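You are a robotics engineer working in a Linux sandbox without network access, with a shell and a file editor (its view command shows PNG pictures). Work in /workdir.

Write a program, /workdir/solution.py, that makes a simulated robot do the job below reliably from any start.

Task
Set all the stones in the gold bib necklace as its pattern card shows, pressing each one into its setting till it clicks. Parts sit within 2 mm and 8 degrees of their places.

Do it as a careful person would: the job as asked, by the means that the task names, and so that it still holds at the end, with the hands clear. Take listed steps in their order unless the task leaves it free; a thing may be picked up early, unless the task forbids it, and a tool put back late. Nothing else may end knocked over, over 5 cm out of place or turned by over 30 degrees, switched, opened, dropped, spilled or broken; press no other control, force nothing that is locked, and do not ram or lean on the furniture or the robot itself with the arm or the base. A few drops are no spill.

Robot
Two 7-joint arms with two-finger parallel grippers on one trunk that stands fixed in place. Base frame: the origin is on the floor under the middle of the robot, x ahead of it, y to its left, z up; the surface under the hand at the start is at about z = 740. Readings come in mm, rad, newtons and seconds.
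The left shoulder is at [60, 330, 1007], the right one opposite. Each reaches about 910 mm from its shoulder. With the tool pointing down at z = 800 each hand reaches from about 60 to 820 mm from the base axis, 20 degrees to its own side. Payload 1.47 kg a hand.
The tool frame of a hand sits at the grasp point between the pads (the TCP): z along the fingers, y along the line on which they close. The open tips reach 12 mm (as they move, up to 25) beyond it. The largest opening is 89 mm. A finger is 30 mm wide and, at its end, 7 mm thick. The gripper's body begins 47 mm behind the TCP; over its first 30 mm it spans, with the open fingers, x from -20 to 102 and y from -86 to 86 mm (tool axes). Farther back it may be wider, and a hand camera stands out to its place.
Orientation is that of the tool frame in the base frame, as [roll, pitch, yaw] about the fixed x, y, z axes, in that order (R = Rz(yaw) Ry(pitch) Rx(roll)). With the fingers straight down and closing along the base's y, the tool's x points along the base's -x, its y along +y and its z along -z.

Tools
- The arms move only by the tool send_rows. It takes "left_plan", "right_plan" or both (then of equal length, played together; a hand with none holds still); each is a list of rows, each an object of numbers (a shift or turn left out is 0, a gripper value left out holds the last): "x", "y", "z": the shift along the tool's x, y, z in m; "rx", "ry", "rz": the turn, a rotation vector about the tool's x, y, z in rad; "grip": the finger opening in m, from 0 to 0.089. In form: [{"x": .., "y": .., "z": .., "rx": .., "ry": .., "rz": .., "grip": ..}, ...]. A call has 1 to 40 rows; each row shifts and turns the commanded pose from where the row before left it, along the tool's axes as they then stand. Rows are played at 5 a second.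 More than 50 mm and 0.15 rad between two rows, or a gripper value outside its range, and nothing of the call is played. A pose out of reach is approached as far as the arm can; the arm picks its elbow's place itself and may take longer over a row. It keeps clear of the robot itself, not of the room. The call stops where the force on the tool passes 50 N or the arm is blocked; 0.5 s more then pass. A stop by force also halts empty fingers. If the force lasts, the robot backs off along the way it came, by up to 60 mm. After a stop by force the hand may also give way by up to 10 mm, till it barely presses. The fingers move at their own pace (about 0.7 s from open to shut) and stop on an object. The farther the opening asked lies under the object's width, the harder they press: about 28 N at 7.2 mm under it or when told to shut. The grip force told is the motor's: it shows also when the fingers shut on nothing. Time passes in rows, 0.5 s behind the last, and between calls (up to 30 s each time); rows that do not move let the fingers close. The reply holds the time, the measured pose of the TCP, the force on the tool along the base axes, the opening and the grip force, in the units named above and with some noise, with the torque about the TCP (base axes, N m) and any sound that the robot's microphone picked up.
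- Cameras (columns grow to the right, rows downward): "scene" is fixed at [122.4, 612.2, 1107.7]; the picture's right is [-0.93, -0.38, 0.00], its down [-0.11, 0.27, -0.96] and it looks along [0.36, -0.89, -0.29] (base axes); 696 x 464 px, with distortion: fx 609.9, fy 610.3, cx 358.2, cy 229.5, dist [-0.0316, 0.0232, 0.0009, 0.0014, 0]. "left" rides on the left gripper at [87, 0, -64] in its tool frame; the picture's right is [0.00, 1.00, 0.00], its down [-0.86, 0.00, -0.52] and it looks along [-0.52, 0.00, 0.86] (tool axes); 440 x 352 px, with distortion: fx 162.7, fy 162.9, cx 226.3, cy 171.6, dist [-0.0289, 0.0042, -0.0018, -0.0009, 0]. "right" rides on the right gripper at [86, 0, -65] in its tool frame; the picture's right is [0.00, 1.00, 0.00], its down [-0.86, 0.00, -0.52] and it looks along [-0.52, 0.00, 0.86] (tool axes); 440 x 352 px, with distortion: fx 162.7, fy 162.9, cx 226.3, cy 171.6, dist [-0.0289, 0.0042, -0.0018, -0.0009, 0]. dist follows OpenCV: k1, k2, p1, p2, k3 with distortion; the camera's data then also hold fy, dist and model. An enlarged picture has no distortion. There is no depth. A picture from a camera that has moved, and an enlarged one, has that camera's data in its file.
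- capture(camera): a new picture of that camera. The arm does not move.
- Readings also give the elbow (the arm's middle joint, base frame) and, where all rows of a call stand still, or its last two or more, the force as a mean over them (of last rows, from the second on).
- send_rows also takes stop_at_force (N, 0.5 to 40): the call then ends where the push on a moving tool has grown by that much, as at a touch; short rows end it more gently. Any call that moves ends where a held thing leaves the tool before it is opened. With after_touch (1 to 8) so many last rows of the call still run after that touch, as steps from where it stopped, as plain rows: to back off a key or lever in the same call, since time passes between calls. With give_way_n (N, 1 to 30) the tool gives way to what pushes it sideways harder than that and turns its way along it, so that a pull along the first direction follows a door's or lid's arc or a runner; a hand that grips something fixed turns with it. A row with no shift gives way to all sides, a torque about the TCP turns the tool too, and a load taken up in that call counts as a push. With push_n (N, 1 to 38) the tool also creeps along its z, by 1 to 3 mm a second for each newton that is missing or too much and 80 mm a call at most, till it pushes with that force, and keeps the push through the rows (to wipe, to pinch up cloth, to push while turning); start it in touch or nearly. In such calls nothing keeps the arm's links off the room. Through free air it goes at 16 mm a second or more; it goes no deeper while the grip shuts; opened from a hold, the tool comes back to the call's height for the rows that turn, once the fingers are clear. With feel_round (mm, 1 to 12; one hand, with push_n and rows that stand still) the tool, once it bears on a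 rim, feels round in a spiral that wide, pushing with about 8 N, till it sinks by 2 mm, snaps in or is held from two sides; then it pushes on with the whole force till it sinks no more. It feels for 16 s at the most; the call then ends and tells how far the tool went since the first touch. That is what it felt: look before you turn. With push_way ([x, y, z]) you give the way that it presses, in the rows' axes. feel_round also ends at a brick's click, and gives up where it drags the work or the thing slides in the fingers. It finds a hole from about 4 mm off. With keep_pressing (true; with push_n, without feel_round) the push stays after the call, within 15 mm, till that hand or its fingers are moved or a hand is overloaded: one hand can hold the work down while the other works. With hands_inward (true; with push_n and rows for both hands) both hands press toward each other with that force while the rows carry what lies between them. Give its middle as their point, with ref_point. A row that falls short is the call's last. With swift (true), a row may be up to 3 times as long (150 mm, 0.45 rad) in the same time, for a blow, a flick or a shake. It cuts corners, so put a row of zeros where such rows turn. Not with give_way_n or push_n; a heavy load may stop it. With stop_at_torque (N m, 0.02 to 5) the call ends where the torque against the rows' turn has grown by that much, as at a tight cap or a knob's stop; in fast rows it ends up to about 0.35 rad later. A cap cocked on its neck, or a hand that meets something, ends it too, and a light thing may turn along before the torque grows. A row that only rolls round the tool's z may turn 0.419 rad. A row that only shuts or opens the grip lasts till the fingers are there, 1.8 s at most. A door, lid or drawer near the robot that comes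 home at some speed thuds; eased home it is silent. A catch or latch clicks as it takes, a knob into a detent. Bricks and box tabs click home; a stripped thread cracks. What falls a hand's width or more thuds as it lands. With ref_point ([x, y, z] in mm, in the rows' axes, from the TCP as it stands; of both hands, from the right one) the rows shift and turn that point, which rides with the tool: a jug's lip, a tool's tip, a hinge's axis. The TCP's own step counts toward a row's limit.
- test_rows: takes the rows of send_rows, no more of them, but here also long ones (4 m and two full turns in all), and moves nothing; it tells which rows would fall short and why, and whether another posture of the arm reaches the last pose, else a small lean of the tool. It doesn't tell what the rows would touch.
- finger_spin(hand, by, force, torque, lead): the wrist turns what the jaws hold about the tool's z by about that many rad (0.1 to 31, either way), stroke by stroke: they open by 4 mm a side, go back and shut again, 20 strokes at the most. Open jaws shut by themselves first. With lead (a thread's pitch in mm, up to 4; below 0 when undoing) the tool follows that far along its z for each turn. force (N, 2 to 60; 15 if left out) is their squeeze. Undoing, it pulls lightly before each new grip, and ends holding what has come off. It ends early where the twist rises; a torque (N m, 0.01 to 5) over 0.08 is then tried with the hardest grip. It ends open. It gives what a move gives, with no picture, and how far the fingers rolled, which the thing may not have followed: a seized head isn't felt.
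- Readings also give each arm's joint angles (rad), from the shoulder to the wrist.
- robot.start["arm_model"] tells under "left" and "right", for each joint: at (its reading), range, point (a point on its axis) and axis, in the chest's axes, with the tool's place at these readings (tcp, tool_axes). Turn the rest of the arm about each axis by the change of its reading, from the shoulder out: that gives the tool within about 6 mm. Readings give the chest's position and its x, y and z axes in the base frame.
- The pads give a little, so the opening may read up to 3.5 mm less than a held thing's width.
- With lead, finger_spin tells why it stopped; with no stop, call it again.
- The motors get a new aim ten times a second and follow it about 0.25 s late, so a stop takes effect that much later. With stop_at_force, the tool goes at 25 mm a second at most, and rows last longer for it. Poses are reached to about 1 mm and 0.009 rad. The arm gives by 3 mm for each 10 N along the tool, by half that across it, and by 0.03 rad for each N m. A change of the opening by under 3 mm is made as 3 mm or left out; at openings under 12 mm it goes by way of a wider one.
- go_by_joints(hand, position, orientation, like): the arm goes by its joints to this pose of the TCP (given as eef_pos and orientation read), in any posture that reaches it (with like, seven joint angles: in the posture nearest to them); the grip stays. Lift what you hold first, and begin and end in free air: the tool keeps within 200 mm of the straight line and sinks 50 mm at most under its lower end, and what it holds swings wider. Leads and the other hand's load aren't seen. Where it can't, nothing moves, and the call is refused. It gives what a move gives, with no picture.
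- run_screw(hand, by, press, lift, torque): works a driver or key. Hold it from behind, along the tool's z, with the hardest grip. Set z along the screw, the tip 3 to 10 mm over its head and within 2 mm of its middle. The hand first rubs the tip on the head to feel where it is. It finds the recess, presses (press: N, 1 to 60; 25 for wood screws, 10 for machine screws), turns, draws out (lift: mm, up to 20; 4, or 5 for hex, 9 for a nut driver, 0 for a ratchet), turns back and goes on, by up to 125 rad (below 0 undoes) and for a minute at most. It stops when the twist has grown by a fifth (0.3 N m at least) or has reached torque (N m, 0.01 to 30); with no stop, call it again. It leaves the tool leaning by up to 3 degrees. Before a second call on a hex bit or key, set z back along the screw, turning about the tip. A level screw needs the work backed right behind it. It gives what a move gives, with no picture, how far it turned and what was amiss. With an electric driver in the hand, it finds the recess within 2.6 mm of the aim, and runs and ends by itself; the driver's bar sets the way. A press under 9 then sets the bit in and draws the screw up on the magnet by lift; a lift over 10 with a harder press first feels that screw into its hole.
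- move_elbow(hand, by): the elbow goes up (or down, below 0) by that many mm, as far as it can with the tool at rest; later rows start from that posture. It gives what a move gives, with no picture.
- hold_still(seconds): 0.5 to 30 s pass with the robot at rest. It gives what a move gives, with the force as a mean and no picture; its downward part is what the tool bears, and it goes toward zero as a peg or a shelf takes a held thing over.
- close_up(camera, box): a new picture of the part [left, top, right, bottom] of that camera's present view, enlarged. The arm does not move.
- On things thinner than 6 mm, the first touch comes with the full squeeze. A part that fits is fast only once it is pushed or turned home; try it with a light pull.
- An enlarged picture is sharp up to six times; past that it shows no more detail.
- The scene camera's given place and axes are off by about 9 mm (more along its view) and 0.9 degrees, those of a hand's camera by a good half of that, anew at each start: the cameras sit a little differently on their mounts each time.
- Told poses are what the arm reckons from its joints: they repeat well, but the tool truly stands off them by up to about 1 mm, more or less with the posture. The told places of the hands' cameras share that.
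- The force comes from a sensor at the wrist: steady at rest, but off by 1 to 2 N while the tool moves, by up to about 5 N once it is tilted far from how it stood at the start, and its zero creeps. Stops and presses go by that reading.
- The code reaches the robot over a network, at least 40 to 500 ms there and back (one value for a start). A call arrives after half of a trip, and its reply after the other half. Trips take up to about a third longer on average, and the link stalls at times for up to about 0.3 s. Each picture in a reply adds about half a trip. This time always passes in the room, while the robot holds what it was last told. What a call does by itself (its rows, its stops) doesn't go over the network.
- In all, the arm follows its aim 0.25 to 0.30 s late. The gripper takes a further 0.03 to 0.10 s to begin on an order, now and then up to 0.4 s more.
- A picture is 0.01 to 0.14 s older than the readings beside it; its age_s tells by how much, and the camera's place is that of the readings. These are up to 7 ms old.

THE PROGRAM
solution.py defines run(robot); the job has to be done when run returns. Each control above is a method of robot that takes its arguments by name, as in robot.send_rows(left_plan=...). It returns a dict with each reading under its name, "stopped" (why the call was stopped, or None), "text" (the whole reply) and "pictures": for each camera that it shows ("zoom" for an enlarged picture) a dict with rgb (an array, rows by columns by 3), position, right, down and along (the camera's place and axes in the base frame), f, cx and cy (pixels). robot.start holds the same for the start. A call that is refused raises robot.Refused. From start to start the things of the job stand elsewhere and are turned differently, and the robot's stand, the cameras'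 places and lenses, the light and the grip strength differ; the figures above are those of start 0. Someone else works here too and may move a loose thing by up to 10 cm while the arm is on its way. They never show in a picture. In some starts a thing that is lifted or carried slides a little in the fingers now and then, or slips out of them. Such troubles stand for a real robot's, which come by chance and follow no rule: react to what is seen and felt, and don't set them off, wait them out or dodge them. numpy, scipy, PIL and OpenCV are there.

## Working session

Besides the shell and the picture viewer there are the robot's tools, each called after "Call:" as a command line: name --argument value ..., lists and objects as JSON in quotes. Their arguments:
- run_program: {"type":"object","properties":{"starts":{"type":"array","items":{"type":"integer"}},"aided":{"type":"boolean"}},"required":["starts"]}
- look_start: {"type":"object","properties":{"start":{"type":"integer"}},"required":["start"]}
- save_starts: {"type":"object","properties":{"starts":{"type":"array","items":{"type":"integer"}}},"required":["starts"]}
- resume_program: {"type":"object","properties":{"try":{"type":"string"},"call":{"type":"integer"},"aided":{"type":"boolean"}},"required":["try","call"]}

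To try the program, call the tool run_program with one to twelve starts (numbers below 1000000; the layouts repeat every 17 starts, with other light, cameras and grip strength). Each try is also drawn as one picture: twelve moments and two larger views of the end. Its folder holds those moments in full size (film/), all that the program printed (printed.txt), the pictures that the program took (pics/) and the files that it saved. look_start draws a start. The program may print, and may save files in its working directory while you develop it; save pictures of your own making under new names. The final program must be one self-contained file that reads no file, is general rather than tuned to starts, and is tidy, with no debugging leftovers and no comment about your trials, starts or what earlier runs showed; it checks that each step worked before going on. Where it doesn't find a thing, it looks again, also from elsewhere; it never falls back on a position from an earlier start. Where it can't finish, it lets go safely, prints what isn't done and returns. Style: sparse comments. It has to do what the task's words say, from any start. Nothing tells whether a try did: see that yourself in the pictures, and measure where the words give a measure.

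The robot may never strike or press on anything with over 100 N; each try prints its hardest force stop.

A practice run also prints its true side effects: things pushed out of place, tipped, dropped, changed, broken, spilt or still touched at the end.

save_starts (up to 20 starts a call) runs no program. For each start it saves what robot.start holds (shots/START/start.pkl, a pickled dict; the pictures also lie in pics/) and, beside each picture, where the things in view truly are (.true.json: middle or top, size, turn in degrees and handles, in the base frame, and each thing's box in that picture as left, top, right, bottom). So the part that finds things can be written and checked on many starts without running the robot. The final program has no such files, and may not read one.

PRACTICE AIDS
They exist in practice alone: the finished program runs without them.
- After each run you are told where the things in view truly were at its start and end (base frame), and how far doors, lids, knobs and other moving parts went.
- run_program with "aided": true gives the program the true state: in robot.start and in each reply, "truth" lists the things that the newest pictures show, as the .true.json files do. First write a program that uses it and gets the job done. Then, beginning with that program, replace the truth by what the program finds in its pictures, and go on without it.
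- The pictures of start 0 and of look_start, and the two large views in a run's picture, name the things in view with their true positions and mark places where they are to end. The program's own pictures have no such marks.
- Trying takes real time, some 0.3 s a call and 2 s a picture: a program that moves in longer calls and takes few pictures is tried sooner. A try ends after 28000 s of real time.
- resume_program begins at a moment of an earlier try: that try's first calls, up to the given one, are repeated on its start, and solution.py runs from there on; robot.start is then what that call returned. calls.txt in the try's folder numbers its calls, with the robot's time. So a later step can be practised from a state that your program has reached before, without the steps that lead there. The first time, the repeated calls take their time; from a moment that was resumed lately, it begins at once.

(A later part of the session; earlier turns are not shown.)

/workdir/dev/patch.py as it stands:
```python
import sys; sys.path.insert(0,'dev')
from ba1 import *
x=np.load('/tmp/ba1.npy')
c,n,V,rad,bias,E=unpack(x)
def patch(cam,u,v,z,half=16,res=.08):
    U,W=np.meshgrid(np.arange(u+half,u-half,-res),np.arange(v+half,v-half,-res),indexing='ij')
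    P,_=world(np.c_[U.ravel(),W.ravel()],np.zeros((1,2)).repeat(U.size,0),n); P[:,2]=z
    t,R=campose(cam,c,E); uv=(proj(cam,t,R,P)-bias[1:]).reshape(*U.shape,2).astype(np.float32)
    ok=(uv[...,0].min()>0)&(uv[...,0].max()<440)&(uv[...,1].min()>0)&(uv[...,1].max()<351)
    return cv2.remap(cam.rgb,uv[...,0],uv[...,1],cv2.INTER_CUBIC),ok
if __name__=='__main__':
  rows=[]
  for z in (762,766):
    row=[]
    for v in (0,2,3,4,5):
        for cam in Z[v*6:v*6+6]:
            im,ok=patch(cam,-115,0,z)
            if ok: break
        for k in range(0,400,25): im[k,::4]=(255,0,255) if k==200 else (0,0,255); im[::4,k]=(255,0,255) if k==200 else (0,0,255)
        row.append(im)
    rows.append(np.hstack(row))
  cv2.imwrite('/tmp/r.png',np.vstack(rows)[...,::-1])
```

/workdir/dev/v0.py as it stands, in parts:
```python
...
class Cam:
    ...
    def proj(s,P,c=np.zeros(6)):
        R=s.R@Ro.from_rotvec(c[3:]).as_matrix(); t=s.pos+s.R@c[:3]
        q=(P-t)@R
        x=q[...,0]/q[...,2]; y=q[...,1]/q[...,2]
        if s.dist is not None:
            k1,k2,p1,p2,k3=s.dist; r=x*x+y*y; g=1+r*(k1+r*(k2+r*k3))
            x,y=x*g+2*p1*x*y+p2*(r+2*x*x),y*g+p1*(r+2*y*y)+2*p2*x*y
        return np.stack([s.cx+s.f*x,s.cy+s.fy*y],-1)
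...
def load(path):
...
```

View /tmp/m.png

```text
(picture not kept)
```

```bash
cd /workdir; ls runs dev; cat runs/007*/printed.txt | sed 's/stopped in row.*tool got/STOP/' | cut -c1-420 | sed -n '48,64p'; python3 -c "
import pickle,glob
L=pickle.load(open(glob.glob('runs/007*/log.pkl')[0],'rb'))
for n,kw,o in L:
    if 'heard' in o['text'] or n.endswith('push'): print(n,{k:v for k,v in o.items() if k not in ('text','truth','pictures') and not k.startswith(('left','chest'))})
    if o['stopped'] and 'touch' not in n: print(n,o['stopped'])
print([n for n,kw,o in L if 'touch' in n][0],[o['stopped'] for n,kw,o in L if 'touch' in n][0])
"
```

```text
dev:
ba0.py
ba1.py
e1.py
e2.py
e3.py
e4.py
e5.py
mont.py
patch.py
setfit.py
v0.py
xlib.py

runs:
002_start12
003_start13
004_start13
005_start13
006_start14
007_start13
r  [ 594.7 -256.1  798.2] err [ 0.38 -0.66  0.5 ] [ 0.0016 -0.     -0.0016] None [0.2, -0.1, 0.2] 18.9 18.9 68.9 3.049 []
r fine [ 594.4 -255.6  798.2] err [-0.11 -0.19  0.6 ] [ 0.0016 -0.     -0.0016] None [0.2, -0.2, 0.1] 18.9 19.2 69.8 3.051 []
r fine [ 594.7 -255.9  798.2] err [-0.35 -0.02  0.6 ] [ 0.0016 -0.     -0.0016] None [0.2, -0.3, 0.2] 18.9 19.0 70.7 3.049 []
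r touch [ 594.7 -255.9  789.2] err [ 0.05 -0.42  6.8 ] [ 0.0016 -0.     -0.0016] STOP"]
r push [ 594.8 -256.3  796. ] err [ 2.4  0.1 -3.5] [ 0.002 -0.004 -0.002] None [-10.5, -1.3, 24.5] 18.9 19.4 75.6 3.04 []
r ease [ 597.2 -256.2  792.5] err [0. 0. 0.] [0. 0. 0.] None [-10.5, -1.3, 24.5] 18.9 20.0 77.1 3.04 []
r open [ 597.2 -256.2  792.5] err [0.  0.  0.1] [0. 0. 0.] None [0.1, -0.1, 0.0] 22.7 0.0 79.5 3.042 []
r  [ 594.7 -256.1  814.9] err [ -2.42  -0.36 -12.8 ] [-0.    -0.001  0.   ] None [0.5, -0.1, 0.1] 22.7 0.0 80.8 3.053 []
r  [ 594.7 -256.1  830. ] err [ -2.12  -0.06 -13.4 ] [-0.002 -0.001  0.002] None [0.2, -0.2, 0.0] 22.7 0.1 81.9 3.065 []
r  [ 466. -430.  830.] err [ -1.8   0.1 -12.7] [-0.0016  0.     -0.0016] None [0.4, -0.1, 0.0] 22.7 0.1 84.2 2.815 []
r  [ 466. -430.  800.] err [ -1.8  -0.7 -12.5] [-0.0036  0.002  -0.0016] None [0.3, -0.3, 0.1] 22.7 0.1 85.6 2.726 []
r  [ 466. -430.  775.] err [-2.  -0.1 -5.1] [-0.0016  0.003  -0.0016] stopped in row 1 (right hand): the force on the tool passed its limit at 50 N (the readings are from after the stop); the commanded pose is now the measured one [0.0, -0.2, 2.1] 22.7 0.3 86.9 2.672 ['stops so far: 1, the hardest at 50 N', 'stopped in row 1 (right hand): the force on the tool passed its limit at 50 N (the readings are from after the
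r touch [ 464.  -430.1  759.9] err [ 0.   0.1 10. ] [ 0.     0.002 -0.002] STOP"]
r  [ 466.  -430.   774.2] err [-0.5 -0.2  0.1] [-0.0036  0.003   0.0056] None [0.2, -0.4, -0.1] 22.7 0.0 89.4 2.679 ['stops so far: 1, the hardest at 50 N']
r fine [ 466.4 -429.8  774.2] err [0.   0.64 0.2 ] [-0.0036  0.003   0.0056] None [0.2, -0.2, 0.0] 22.7 0.1 90.3 2.681 ['stops so far: 1, the hardest at 50 N']
r fine [ 466.1 -430.5  774.2] err [-0.68 -0.02  0.1 ] [-0.0036  0.003   0.0056] None [0.2, -0.2, -0.1] 22.7 0.0 91.2 2.679 ['stops so far: 1, the hardest at 50 N']
r fine [ 466.6 -430.1  774.2] err [0.64 0.18 0.1 ] [-0.0036  0.003   0.0056] None [0.2, -0.3, -0.1] 22.7 0.0 92.1 2.677 ['stops so far: 1, the hardest at 50 N']
send_rows:push {'stopped': None, 'clock': 75.6, 'right_eef_pos': [597.2, -256.2, 792.5], 'right_orientation': [3.138, 0.004, 3.138], 'right_contact_force': [-10.5, -1.3, 24.5], 'right_mean force': [-8.63, -1.12, 20.98], 'right_torque': [-0.05, 0.27, -0.01], 'right_gripper_width': 18.9, 'right_gripper_force': 19.4, 'right_joint angles': [0.583, 0.532, -0.485, 1.93, 0.354, 0.759, 3.04], 'right_elbow': [230.9, -247.2, 1235.9], "right joints allow a turn about the tool's z of": [0.349, -6.283]}
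send_rows: stopped in row 1 (right hand): the force on the tool passed its limit at 50 N (the readings are from after the stop); the commanded pose is now the measured one
send_rows:press {'stopped': None, 'clock': 127.5, 'right_eef_pos': [579.2, -294.9, 800.1], 'right_orientation': [-3.141, 0.004, -3.138], 'right_contact_force': [-8.3, -0.4, 21.1], 'right_mean force': [-8.67, -0.06, 21.29], 'right_torque': [-0.01, 0.19, 0.01], 'right_gripper_width': 0.0, 'right_gripper_force': 21.6, 'right_joint angles': [0.567, 0.461, -0.525, 2.023, 0.337, 0.74, 2.972], 'right_elbow': [218.0, -261.1, 1248.9], "right joints allow a turn about the tool's z of": [0.524, -6.283], 'heard': 'snap', 'stops so far': '1, the hardest at 50 N'}
send_rows:touch stopped in row 9 (right hand): the force on the tool changed by as much as was asked; the commanded pose now lies on the row's line, as far along as the tool got
```

```bash
cd /workdir; cat > /tmp/q.py <<'EOF'
import sys,glob; sys.path.insert(0,'dev')
from v0 import *
ims=[]
for st,h in ((2,'right'),(15,'right'),(12,'right'),(6,'left')):
    s=pickle.load(open(f'shots/{st}/start.pkl','rb')); c=Cam(s['pictures']['scene'])
    m=s['arm_model'][h]; P=np.array(m['point'])+s['chest position']; A=np.array(m['axis'])
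    im=cv2.resize(c.rgb,None,fx=1.5,fy=1.5,interpolation=cv2.INTER_CUBIC)
    for j in (3,5):
        for t in range(-120,121,20):
            u=(c.proj(P[j]+A[j]*t)*1.5).astype(int); cv2.circle(im,tuple(u),4 if t==0 else 2,(255,0,0) if t>0 else (0,0,255),-1)
    for t in range(-100,151,50):
        u=(c.proj(P[6]+np.array([0,0,-1])*t)*1.5).astype(int); cv2.circle(im,tuple(u),3,(0,160,0),-1)
    print(st,A[5],A[3],c.pos)
    ims.append(im)
cv2.imwrite('/tmp/r.png',np.vstack([np.hstack(ims[:2]),np.hstack(ims[2:])])[...,::-1])
EOF
python3 /tmp/q.py
```

```text
2 [-1.919e-01  9.814e-01 -5.000e-04] [-0.1712  0.9828  0.0685] [ 480.3 -365.5 1711.2]
15 [ 3.715e-01  9.284e-01 -3.000e-04] [ 0.2795  0.9331 -0.2262] [ 216.  -166.  1720.6]
12 [0.4038 0.9148 0.0014] [ 0.2756  0.8354 -0.4756] [ 350.5 -168.9 1675.9]
6 [ 6.812e-01  7.321e-01 -3.000e-04] [ 0.6735  0.7385 -0.0332] [ 323.9 -341.4 1748. ]
```

View /tmp/r.png

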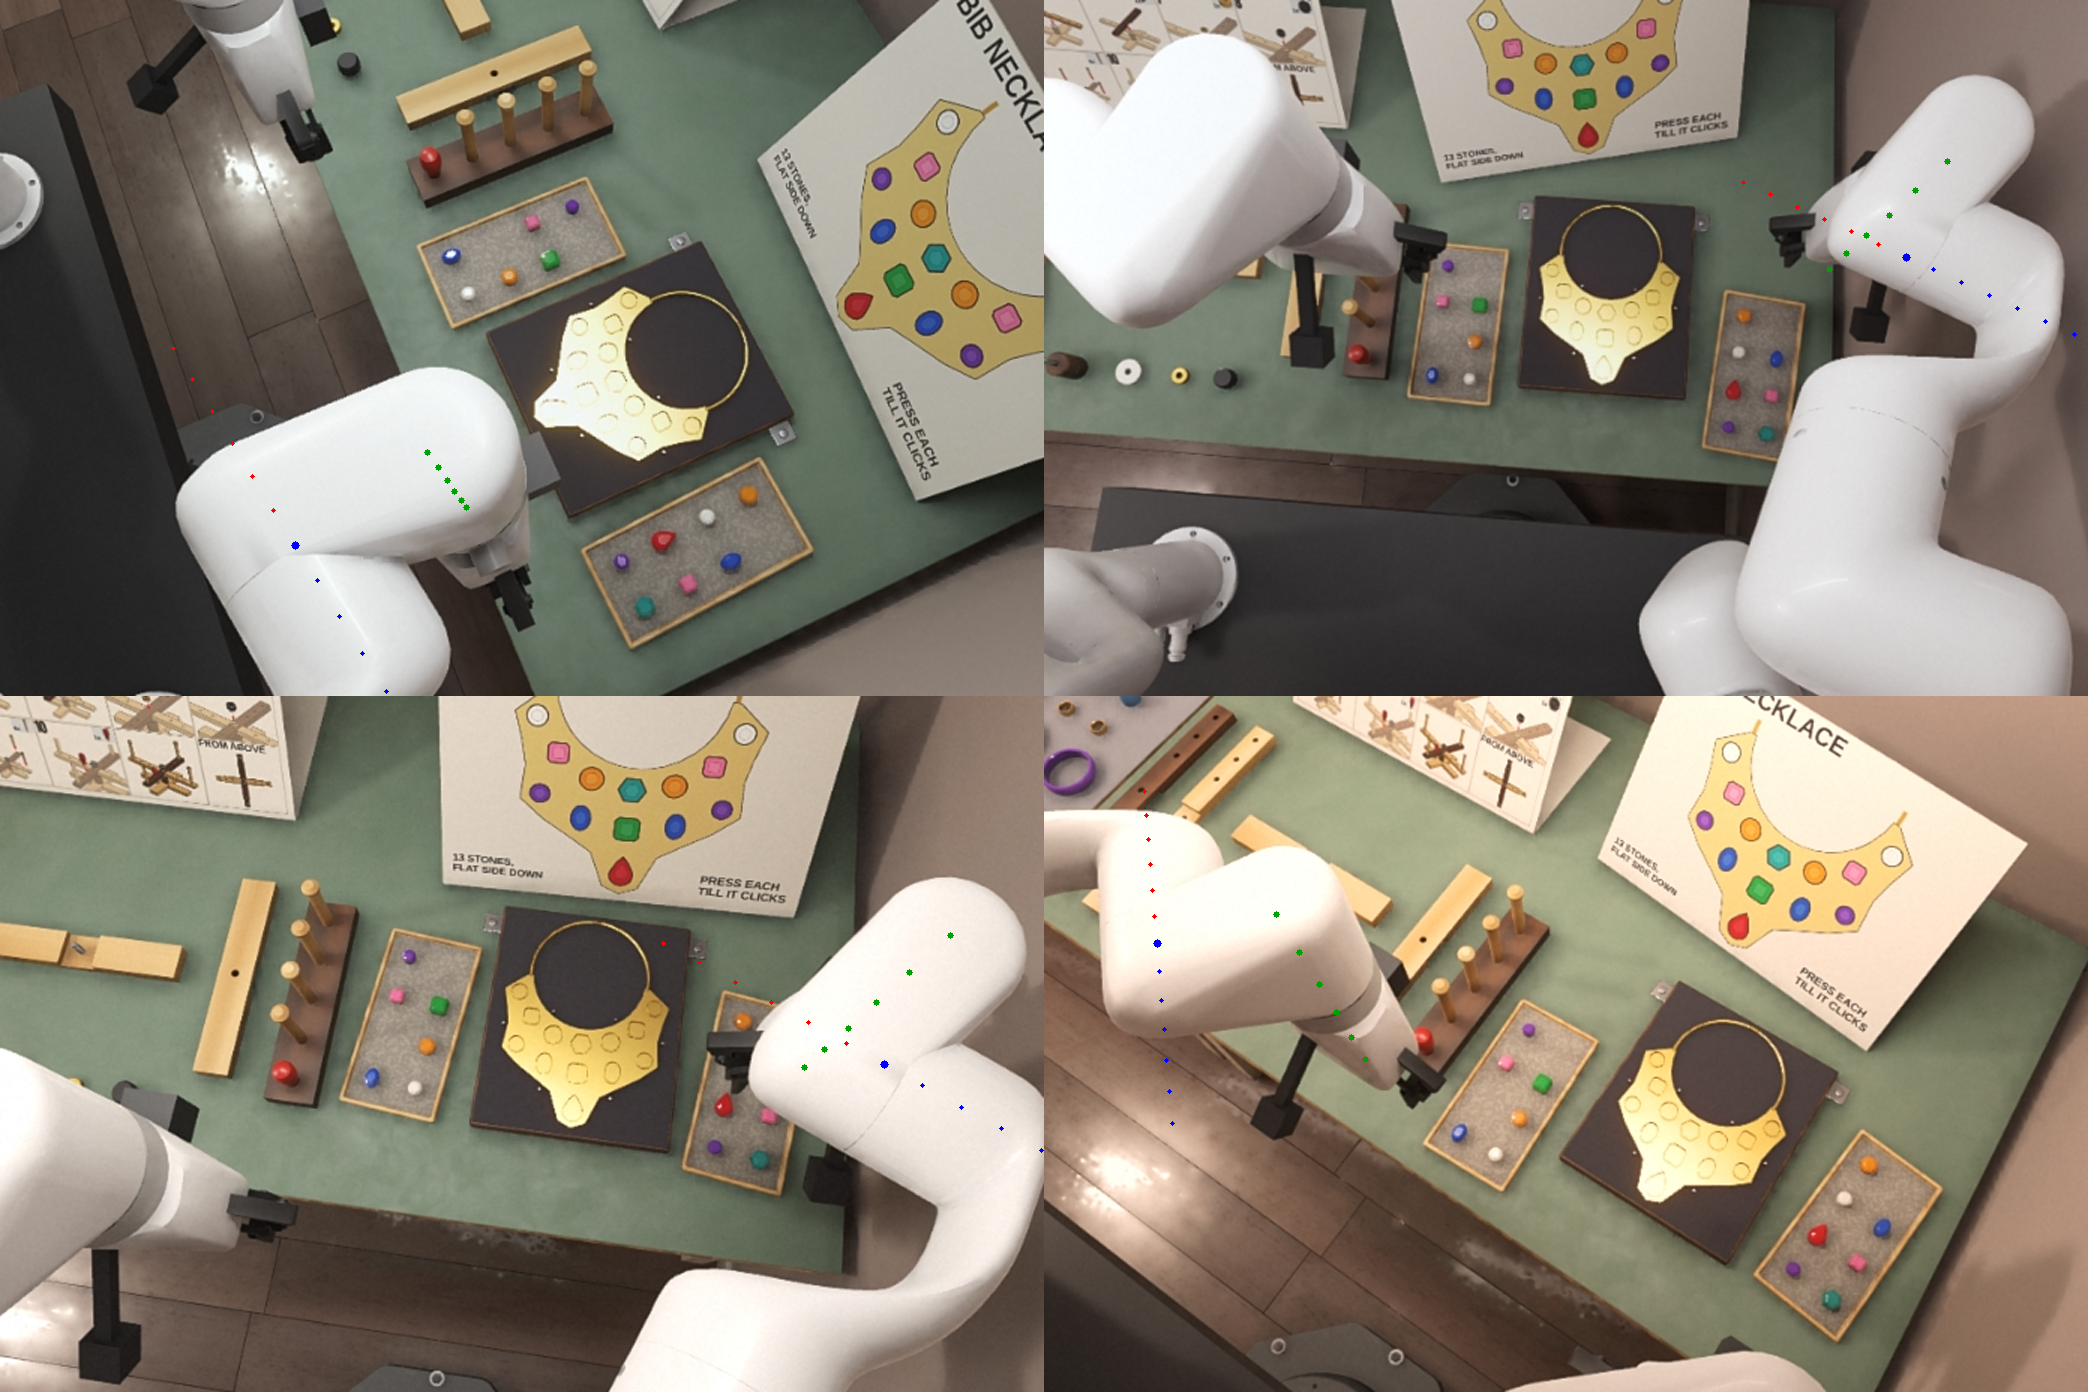

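```bash
cd /workdir; ls; ls dev runs shots/0 shots/0/pics; cat dev/xlib.py; cat dev/v0.py
```

```text
dev
pics
runs
shots
solution.py
start0
dev:
ba0.py
ba1.py
e1.py
e2.py
e3.py
e4.py
e5.py
mont.py
patch.py
setfit.py
v0.py
xlib.py

runs:
002_start12
003_start13
004_start13
005_start13
006_start14
007_start13

shots/0:
pics
start.pkl

shots/0/pics:
000_left.json
000_left.png
000_left.true.json
000_right.json
000_right.png
000_right.true.json
000_scene.json
000_scene.png
000_scene.true.json
import pickle, os
import numpy as np
from scipy.spatial.transform import Rotation as Ro

def down(yaw, lean=(0,0,0)):
    return Ro.from_rotvec(lean).as_matrix() @ Ro.from_euler('xyz', [np.pi, 0, np.pi + yaw]).as_matrix()

class X:
    def __init__(s, robot):
        s.r = robot; s.last = robot.start; s.log = [('start', {}, robot.start)]
        s.cmd = {h: s.pose(h) for h in ('left', 'right')}
    def call(s, name, tag='', **kw):
        o = getattr(s.r, name)(**kw)
        s.log.append((name + ':' + tag, kw, o))
        if 'left_eef_pos' in o: s.last = o
        return o
    def pose(s, h):
        return np.array(s.last[h + '_eef_pos'], float), Ro.from_euler('xyz', s.last[h + '_orientation']).as_matrix()
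    def rows(s, h, p, R=None, step=30., turn=0.12, grip=None):
        p0, R0 = s.cmd[h]
        if R is None: R = R0
        rv = Ro.from_matrix(R0.T @ R).as_rotvec()
        d = np.array(p, float) - p0
        n = int(max(1, np.ceil(np.linalg.norm(d) / step), np.ceil(np.linalg.norm(rv) / turn)))
        out = []
        for i in range(n):
            Ri = R0 @ Ro.from_rotvec(rv * i / n).as_matrix()
            t = Ri.T @ d / n / 1000
            row = dict(zip(('x', 'y', 'z', 'rx', 'ry', 'rz'), map(float, (*t, *(rv / n)))))
            if grip is not None: row['grip'] = grip / 1000
            out.append(row)
        return out, R
    def rep(s, h, o, tag):
        q, Q = s.pose(h); p, R = s.cmd[h]
        print(h[0], tag, np.round(p, 1), 'err', np.round(q - p, 2), np.round(Ro.from_matrix(Q @ R.T).as_rotvec(), 4), o['stopped'], o[h + '_contact_force'], o[h + '_gripper_width'], o[h + '_gripper_force'], o['clock'], o[h + '_joint angles'][6], [l for l in o['text'].split('\n') if not l.startswith(('left', 'right', 'chest', 'clock'))])
    def move(s, h, p, R=None, step=30., turn=0.12, grip=None, tag='', still=0, **kw):
        rows, R = s.rows(h, p, R, step, turn, grip)
        rows += [{'x': 0.}] * still
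        for i in range(0, len(rows), 40):
            o = s.call('send_rows', tag, **{h + '_plan': rows[i:i + 40]}, **kw)
        s.cmd[h] = np.array(p, float), R
        s.rep(h, o, tag)
        if o['stopped']: s.cmd[h] = s.pose(h)
        return o
    def hold(s, h, t):
        o = s.call('hold_still', seconds=t); s.rep(h, o, 'hold'); return o
    def save(s):
        pickle.dump(s.log, open('log.pkl', 'wb'))
    def zoom(s, h, P, size, tag=''):
        p, R = s.pose(h)
        v = R.T @ (np.array(P) - p) - [86, 0, -65]
        z = v @ [-0.5165, 0, 0.8563]
        u = 226.3 + 162.7 * v[1] / z; w = 171.6 + 162.7 * (v @ [-0.8563, 0, -0.5165]) / z
        a = max(36.7, 162.7 * size / z / 2); b = a * 0.8
        u = np.clip(u, a, 440 - a); w = np.clip(w, b, 352 - b)
        return s.call('close_up', tag, camera=h, box=[int(u - a), int(w - b), int(u + a), int(w + b)])
import pickle, numpy as np, cv2
from scipy.spatial.transform import Rotation as Ro
class Cam:
    def __init__(s,p,hand=None,tool=None):
        s.rgb=p['rgb']; s.pos=np.array(p['position'],float)
        M=np.array([p['right'],p['down'],p['along']],float).T
        u,_,vt=np.linalg.svd(M); s.R=u@vt
        s.f=p['f']; s.fy=p.get('fy',p['f']); s.cx=p['cx']; s.cy=p['cy']; s.dist=p.get('dist'); s.tool=tool; s.hand=hand
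    def proj(s,P,c=np.zeros(6)):
        R=s.R@Ro.from_rotvec(c[3:]).as_matrix(); t=s.pos+s.R@c[:3]
        q=(P-t)@R
        x=q[...,0]/q[...,2]; y=q[...,1]/q[...,2]
        if s.dist is not None:
            k1,k2,p1,p2,k3=s.dist; r=x*x+y*y; g=1+r*(k1+r*(k2+r*k3))
            x,y=x*g+2*p1*x*y+p2*(r+2*x*x),y*g+p1*(r+2*y*y)+2*p2*x*y
        return np.stack([s.cx+s.f*x,s.cy+s.fy*y],-1)
    def rect(s,x0,x1,y0,y1,z,res,c=np.zeros(6)):
        X,Y=np.meshgrid(np.arange(x1,x0,-res),np.arange(y1,y0,-res),indexing='ij')
        uv=s.proj(np.stack([X,Y,np.full_like(X,z)],-1),c).astype(np.float32)
        return cv2.remap(s.rgb,uv[...,0],uv[...,1],cv2.INTER_CUBIC)
def load(path):
    L=pickle.load(open(path,'rb')); out=[]
    for n,kw,o in L:
        if 'right_eef_pos' in o: last=o
        for k,p in o.get('pictures',{}).items():
            h=kw.get('camera',k)
            tool=None
            if h!='scene': tool=(np.array(last[h+'_eef_pos']),Ro.from_euler('xyz',last[h+'_orientation']).as_matrix())
            c=Cam(p,h,tool); c.tag=n; c.last=last; c.kw=kw; c.truth=o.get('truth'); out.append(c)
    return out
```

```bash
cd /workdir; cat dev/e5.py; cat dev/ba1.py; cat dev/setfit.py; cat dev/mont.py
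```

```text
def touch(x, h, depth, step=1., f=3, tag='touch'):
    p, R = x.cmd[h]
    return x.move(h, p - [0, 0, depth], step=step, stop_at_force=f, tag=tag)
def fine(x, h, P):
    P = np.array(P, float)
    x.move(h, P, down(0), still=2)
    for k in range(4):
        e = P - x.pose(h)[0]
        if np.abs(e[:2]).max() < .35: break
        x.move(h, x.cmd[h][0] + e * [.8, .8, 0], tag='fine')
def run(robot):
    x = X(robot)
    try:
        h = 'right'
        O = np.array([670.2, -224.1])
        def place(r, a): return O + [-r * np.cos(np.radians(a)), r * np.sin(np.radians(a))]
        for S, w, T, mode in (((566, -431), 16, place(82, -69), 0), ((616, -431), 19, place(82, -23), 1), ((466, -430), 16, place(116, -38), 2)):
            x.move(h, [*S, 830], down(0), grip=w + 8)
            x.move(h, [*S, 800], down(0), still=2)
            x.zoom(h, [*S, 750], 40, 'pre')
            x.move(h, [*S, 775], down(0))
            touch(x, h, 10)
            z = x.pose(h)[0][2]
            fine(x, h, [*S, z + 4.3])
            x.zoom(h, [*S, 750], 40, 'open')
            x.move(h, x.cmd[h][0], grip=w - 8, still=3)
            x.zoom(h, [*S, 750], 40, 'shut')
            x.move(h, [*S, z + 40], still=2)
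            x.zoom(h, [*S, 785], 40, 'up')
            x.move(h, [*T, z + 40], still=2)
            fine(x, h, [*T, z + 4.3 + 18 + 6])
            x.zoom(h, [*T, 770], 40, 'over')
            p = x.cmd[h][0]
            if mode == 0:
                for k in range(1, 20):
                    o = x.move(h, p - [0, 0, k], tag='press', still=2)
                    if o[h + '_contact_force'][2] > 35: break
            elif mode == 1:
                touch(x, h, 9)
                x.zoom(h, [*T, 768], 40, 'touch')
                o = x.call('send_rows', 'push', right_plan=[{'x': 0.}] * 10, push_n=25)
                x.rep(h, o, 'push'); x.cmd[h] = x.pose(h)
            else:
                touch(x, h, 9)
                x.move(h, x.cmd[h][0], grip=w + 4, tag='open', still=2)
                x.zoom(h, [*T, 768], 40, 'loose')
                x.move(h, [*T, z + 36]); x.move(h, [*T, z + 36], grip=0, still=3)
                for k in range(1, 22):
                    o = x.move(h, [*T, z + 35 - k], tag='press', still=2)
                    if o[h + '_contact_force'][2] > 35: break
            x.zoom(h, [*T, 768], 40, 'pressed')
            x.move(h, x.pose(h)[0], tag='ease', still=2)
            if mode < 2: x.move(h, x.cmd[h][0], grip=w + 4, tag='open', still=2)
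            x.move(h, [*T, z + 45], still=2)
            x.zoom(h, [*T, 768], 40, 'done')
            x.move(h, [*T, 830])
    finally:
        x.save()
import sys; sys.path.insert(0,'dev')
from v0 import *
from scipy.optimize import least_squares
from scipy.ndimage import map_coordinates, gaussian_filter1d
C=load('runs/004_start13/log.pkl')
Z=[c for c in C if c.tag.endswith('neck')]
for i,c in enumerate(Z): c.view=i//6; c.g=c.rgb[...,0].astype(float)
for v in range(8):
    G=Z[v*6:v*6+6]; p=np.mean([c.pos for c in G],0); R=Ro.from_matrix([c.R for c in G]).mean().as_matrix()
    for c in G: c.pos=p; c.R=R
x0=np.load('/tmp/ba0.npy'); nV=10
V0=x0[10:28].reshape(-1,2); V0=np.insert(V0,6,(V0[5]+V0[6])/2+[.1,0],0)
KN=np.arange(0,76,2.5); nK=len(KN)
def unpack(x):
    c=x[:6]; n=x[6:10]; V=x[10:30].reshape(-1,2).copy(); V[-1,1]=0; rad=x[30:30+nK]; bias=x[30+nK:33+nK]; E=x[33+nK:].reshape(-1,6)
    return c,n,V,rad,bias,E
def samples(V,rad):
    P=[];N=[]
    for s in (1,-1):
        W=V*[1,s]
        for a,b,a0,b0 in zip(W[:-1],W[1:],V0[:-1],V0[1:]):
            L=np.linalg.norm(b0-a0); t=np.arange(2,L-2,1.)/L
            d=(b-a)/np.linalg.norm(b-a)
            P.append(a+t[:,None]*(b-a)); N.append(np.tile(s*np.array([d[1],-d[0]]),(len(t),1)))
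    A=np.arange(-75,75.1,.5); a=np.radians(A); e=np.stack([-np.cos(a),np.sin(a)],1)
    P.append(e*np.interp(abs(A),KN,rad)[:,None]); N.append(-e)
    return np.vstack(P),np.vstack(N)
def world(P,N,n):
    R=np.array([[np.cos(n[2]),-np.sin(n[2])],[np.sin(n[2]),np.cos(n[2])]])
    return np.c_[P@R.T+n[:2],np.full(len(P),n[3])],np.c_[N@R.T,np.zeros(len(P))]
def campose(cam,c,E):
    R=cam.R@Ro.from_rotvec(c[3:]).as_matrix(); t=cam.pos+cam.R@c[:3]
    return t+E[cam.view,:3],Ro.from_rotvec(E[cam.view,3:]).as_matrix()@R
def proj(cam,t,R,P):
    q=(P-t)@R
    return np.stack([cam.cx+cam.f*q[...,0]/q[...,2],cam.cy+cam.f*q[...,1]/q[...,2]],-1)
def measure(x,reach):
    c,n,V,rad,bias,E=unpack(x); P,N=world(*samples(V,rad),n); out=[]
    for cam in Z:
        t,R=campose(cam,c,E)
        s=np.arange(-reach-1,reach+1.01,0.02)
        uv=proj(cam,t,R,P[:,None]+s[None,:,None]*N[:,None])
        ok=(uv.min(1)>2).all(1)&(uv[...,0].max(1)<437)&(uv[...,1].max(1)<348)&(((P-t)*N).sum(1)>0)
        idx=np.where(ok)[0]
        if not len(idx): out.append((idx,np.zeros((0,3))));continue
        g=map_coordinates(cam.g,[uv[idx,:,1],uv[idx,:,0]],order=1)
        d=-gaussian_filter1d(g,8,axis=1,order=1); d[:,:50]=0; d[:,-50:]=0
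        k=d.argmax(1); r=np.arange(len(k))
        good=(g[r,k-35]-g[r,k+35]>35)&(g[r,k+35]<110)
        e=uv[idx,k][good]
        out.append((idx[good],np.c_[(e[:,0]-cam.cx)/cam.f,(e[:,1]-cam.cy)/cam.f,np.ones(len(e))]))
    return out
def res(x,M,se):
    c,n,V,rad,bias,E=unpack(x); P,N=world(*samples(V,rad),n); out=[]
    for cam,(idx,ray) in zip(Z,M):
        t,R=campose(cam,c,E); d=(ray+np.r_[bias[1:],0]/cam.f)@R.T
        k=(n[3]-t[2])/d[:,2]
        Q=t+d*k[:,None]
        out.append((((Q-P[idx])*N[idx]).sum(1)*cam.f/k-bias[0])/0.25)
    out.append((E/np.repeat(se,3)).ravel()*5); out.append(c/[5,5,5,.01,.01,.01]); out.append([(n[3]-762)/0.1,x[9+2*nV],*bias]); out.append((rad-63.5)/.2); out.append((V-V0).ravel()/.5)
    return np.concatenate(out)
if __name__=='__main__':
    x=np.r_[x0[:10],V0.ravel(),np.full(nK,63.5),0,0,0,x0[30:]]
    for reach in (1,.5,.4):
        M=measure(x,reach)
        m=sum(len(i) for i,_ in M)
        for it in range(4):
            f=lambda x:res(x,M,(0.3,0.0005))
            r=f(x); J=np.stack([(f(x+1e-5*e)-r)/1e-5 for e in np.eye(len(x))],1)
            w=np.ones(len(r)); w[:m]=1/np.sqrt(1+(r[:m]/2)**2)
            x=x-np.linalg.lstsq(J*w[:,None],r*w,rcond=None)[0]
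        print(reach,m,np.median(abs(r[:m]))*.25)
    c,n,V,rad,bias,E=unpack(x)
    np.set_printoptions(suppress=True,precision=4,linewidth=150)
    print(c,n,bias); print(np.c_[KN,rad].T.round(2)); print(np.c_[V,np.hypot(*V.T),np.degrees(np.arctan2(V[:,1],-V[:,0]))]); print(E)
    np.save('/tmp/ba1.npy',x)
import sys; sys.path.insert(0,'dev')
from patch import *
from scipy.optimize import minimize
def ngon(a,b,n,ph=0):
    t=ph+np.arange(n)*2*np.pi/n; return np.c_[a*np.cos(t),b*np.sin(t)]
def sq(h,k=.69): return h*np.array([(1,-k),(1,k),(k,1),(-k,1),(-1,k),(-1,-k),(-k,-1),(k,-1)])
def grow(P,d):
    e=np.roll(P,-1,0)-P; nn=np.c_[e[:,1],-e[:,0]]/np.linalg.norm(e,axis=1)[:,None]; m=nn+np.roll(nn,1,0)
    return P+d*m/(m*nn).sum(1)[:,None]
def dense(P,k=6):
    e=np.roll(P,-1,0)-P; nn=np.c_[e[:,1],-e[:,0]]/np.linalg.norm(e,axis=1)[:,None]
    t=(np.arange(k)+1)/(k+1)
    return (P[:,None]+t[None,:,None]*e[:,None]).reshape(-1,2),nn.repeat(k,0)
G=[cv2.GaussianBlur(np.log(c.rgb.astype(np.float32).sum(2)+30),(0,0),.6) for c in Z]
PO=[campose(cam,c,E) for cam in Z]
def score(P,N,z):
    s=0
    for sg in (1,-1):
        W,NN=world(P*[1,sg],N*[1,sg],n); W[:,2]=z
        for cam,g,(t,R) in zip(Z,G,PO):
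            uv=proj(cam,t,R,np.vstack([W+NN*.12,W-NN*.12]))-bias[1:]
            if uv.min()<1 or uv[:,0].max()>438 or uv[:,1].max()>349: continue
            v=map_coordinates(g,uv.T[::-1],order=1).reshape(2,-1)
            s+=np.tanh((v[0]-v[1])/.2).mean()
    return s
S=[(-28.0,76.2,ngon(8,8,16)),(-56.3,58.8,sq(8)),(-74.5,32.1,ngon(9.5,9.5,16)),(-81.05,0,ngon(11,11,6,np.pi/6)),(-90.4,71.6,ngon(8,8,16)),(-108.76,37.8,ngon(11,8,16)),(-115.1,0,sq(10))]
if __name__=='__main__':
  for u,v,P in S:
    def f(p):
        Q,N=dense(grow(P,p[2])); return -score(Q+p[:2],N,p[3])
    p0=np.array([u,v,1.05,765.3])
    r=minimize(f,p0,method='Nelder-Mead',options=dict(initial_simplex=np.vstack([p0,p0+np.eye(4)*.15]),xatol=.01,fatol=.01))
    print(r.x.round(2),round(r.fun,1),np.hypot(*r.x[:2]).round(2))
  H=np.array([(0,620),(82,718),(150,822),(175,878),(186,930),(176,993),(138,1058),(75,1104),(0,1121)])
  H=np.c_[-156-(H[:,1]-900)*.06,H[:,0]*.06]
  def mk(p):
    h=p[:18].reshape(-1,2).copy(); h[[0,-1],1]=0; return np.vstack([h,h[-2:0:-1]*[1,-1]])
  def f(p):
    Q,N=dense(mk(p)); return -score(Q,N,765.3)+((p-H.ravel())**2).sum()*.2
  r=minimize(f,H.ravel(),method='Powell',options=dict(xtol=.01,ftol=.001,direc=np.eye(18)*.05))
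  T=grow(mk(r.x),-1.05); print(r.fun,mk(r.x)[:9].round(2).tolist(),T[:9].round(2).tolist())
import sys,glob
from PIL import Image, ImageDraw
def mont(files,out,cols=4,scale=1):
    ims=[Image.open(f).convert('RGB') for f in files]
    w=max(i.width for i in ims); h=max(i.height for i in ims)
    w=min(w,440);h=min(h,352)
    M=Image.new('RGB',(int(w*scale)*cols,int(h*scale)*((len(ims)+cols-1)//cols)))
    for k,(i,f) in enumerate(zip(ims,files)):
        i=i.resize((int(w*scale),int(h*scale)),Image.LANCZOS) if (i.width>440 or scale!=1) else i
        ImageDraw.Draw(i).text((2,2),f.split('/')[-1][:-4],fill=(255,255,0))
        M.paste(i,((k%cols)*int(w*scale),(k//cols)*int(h*scale)))
    M.save(out)
if __name__=='__main__':
    mont(sys.argv[4:],sys.argv[1],int(sys.argv[2]),float(sys.argv[3]))
```

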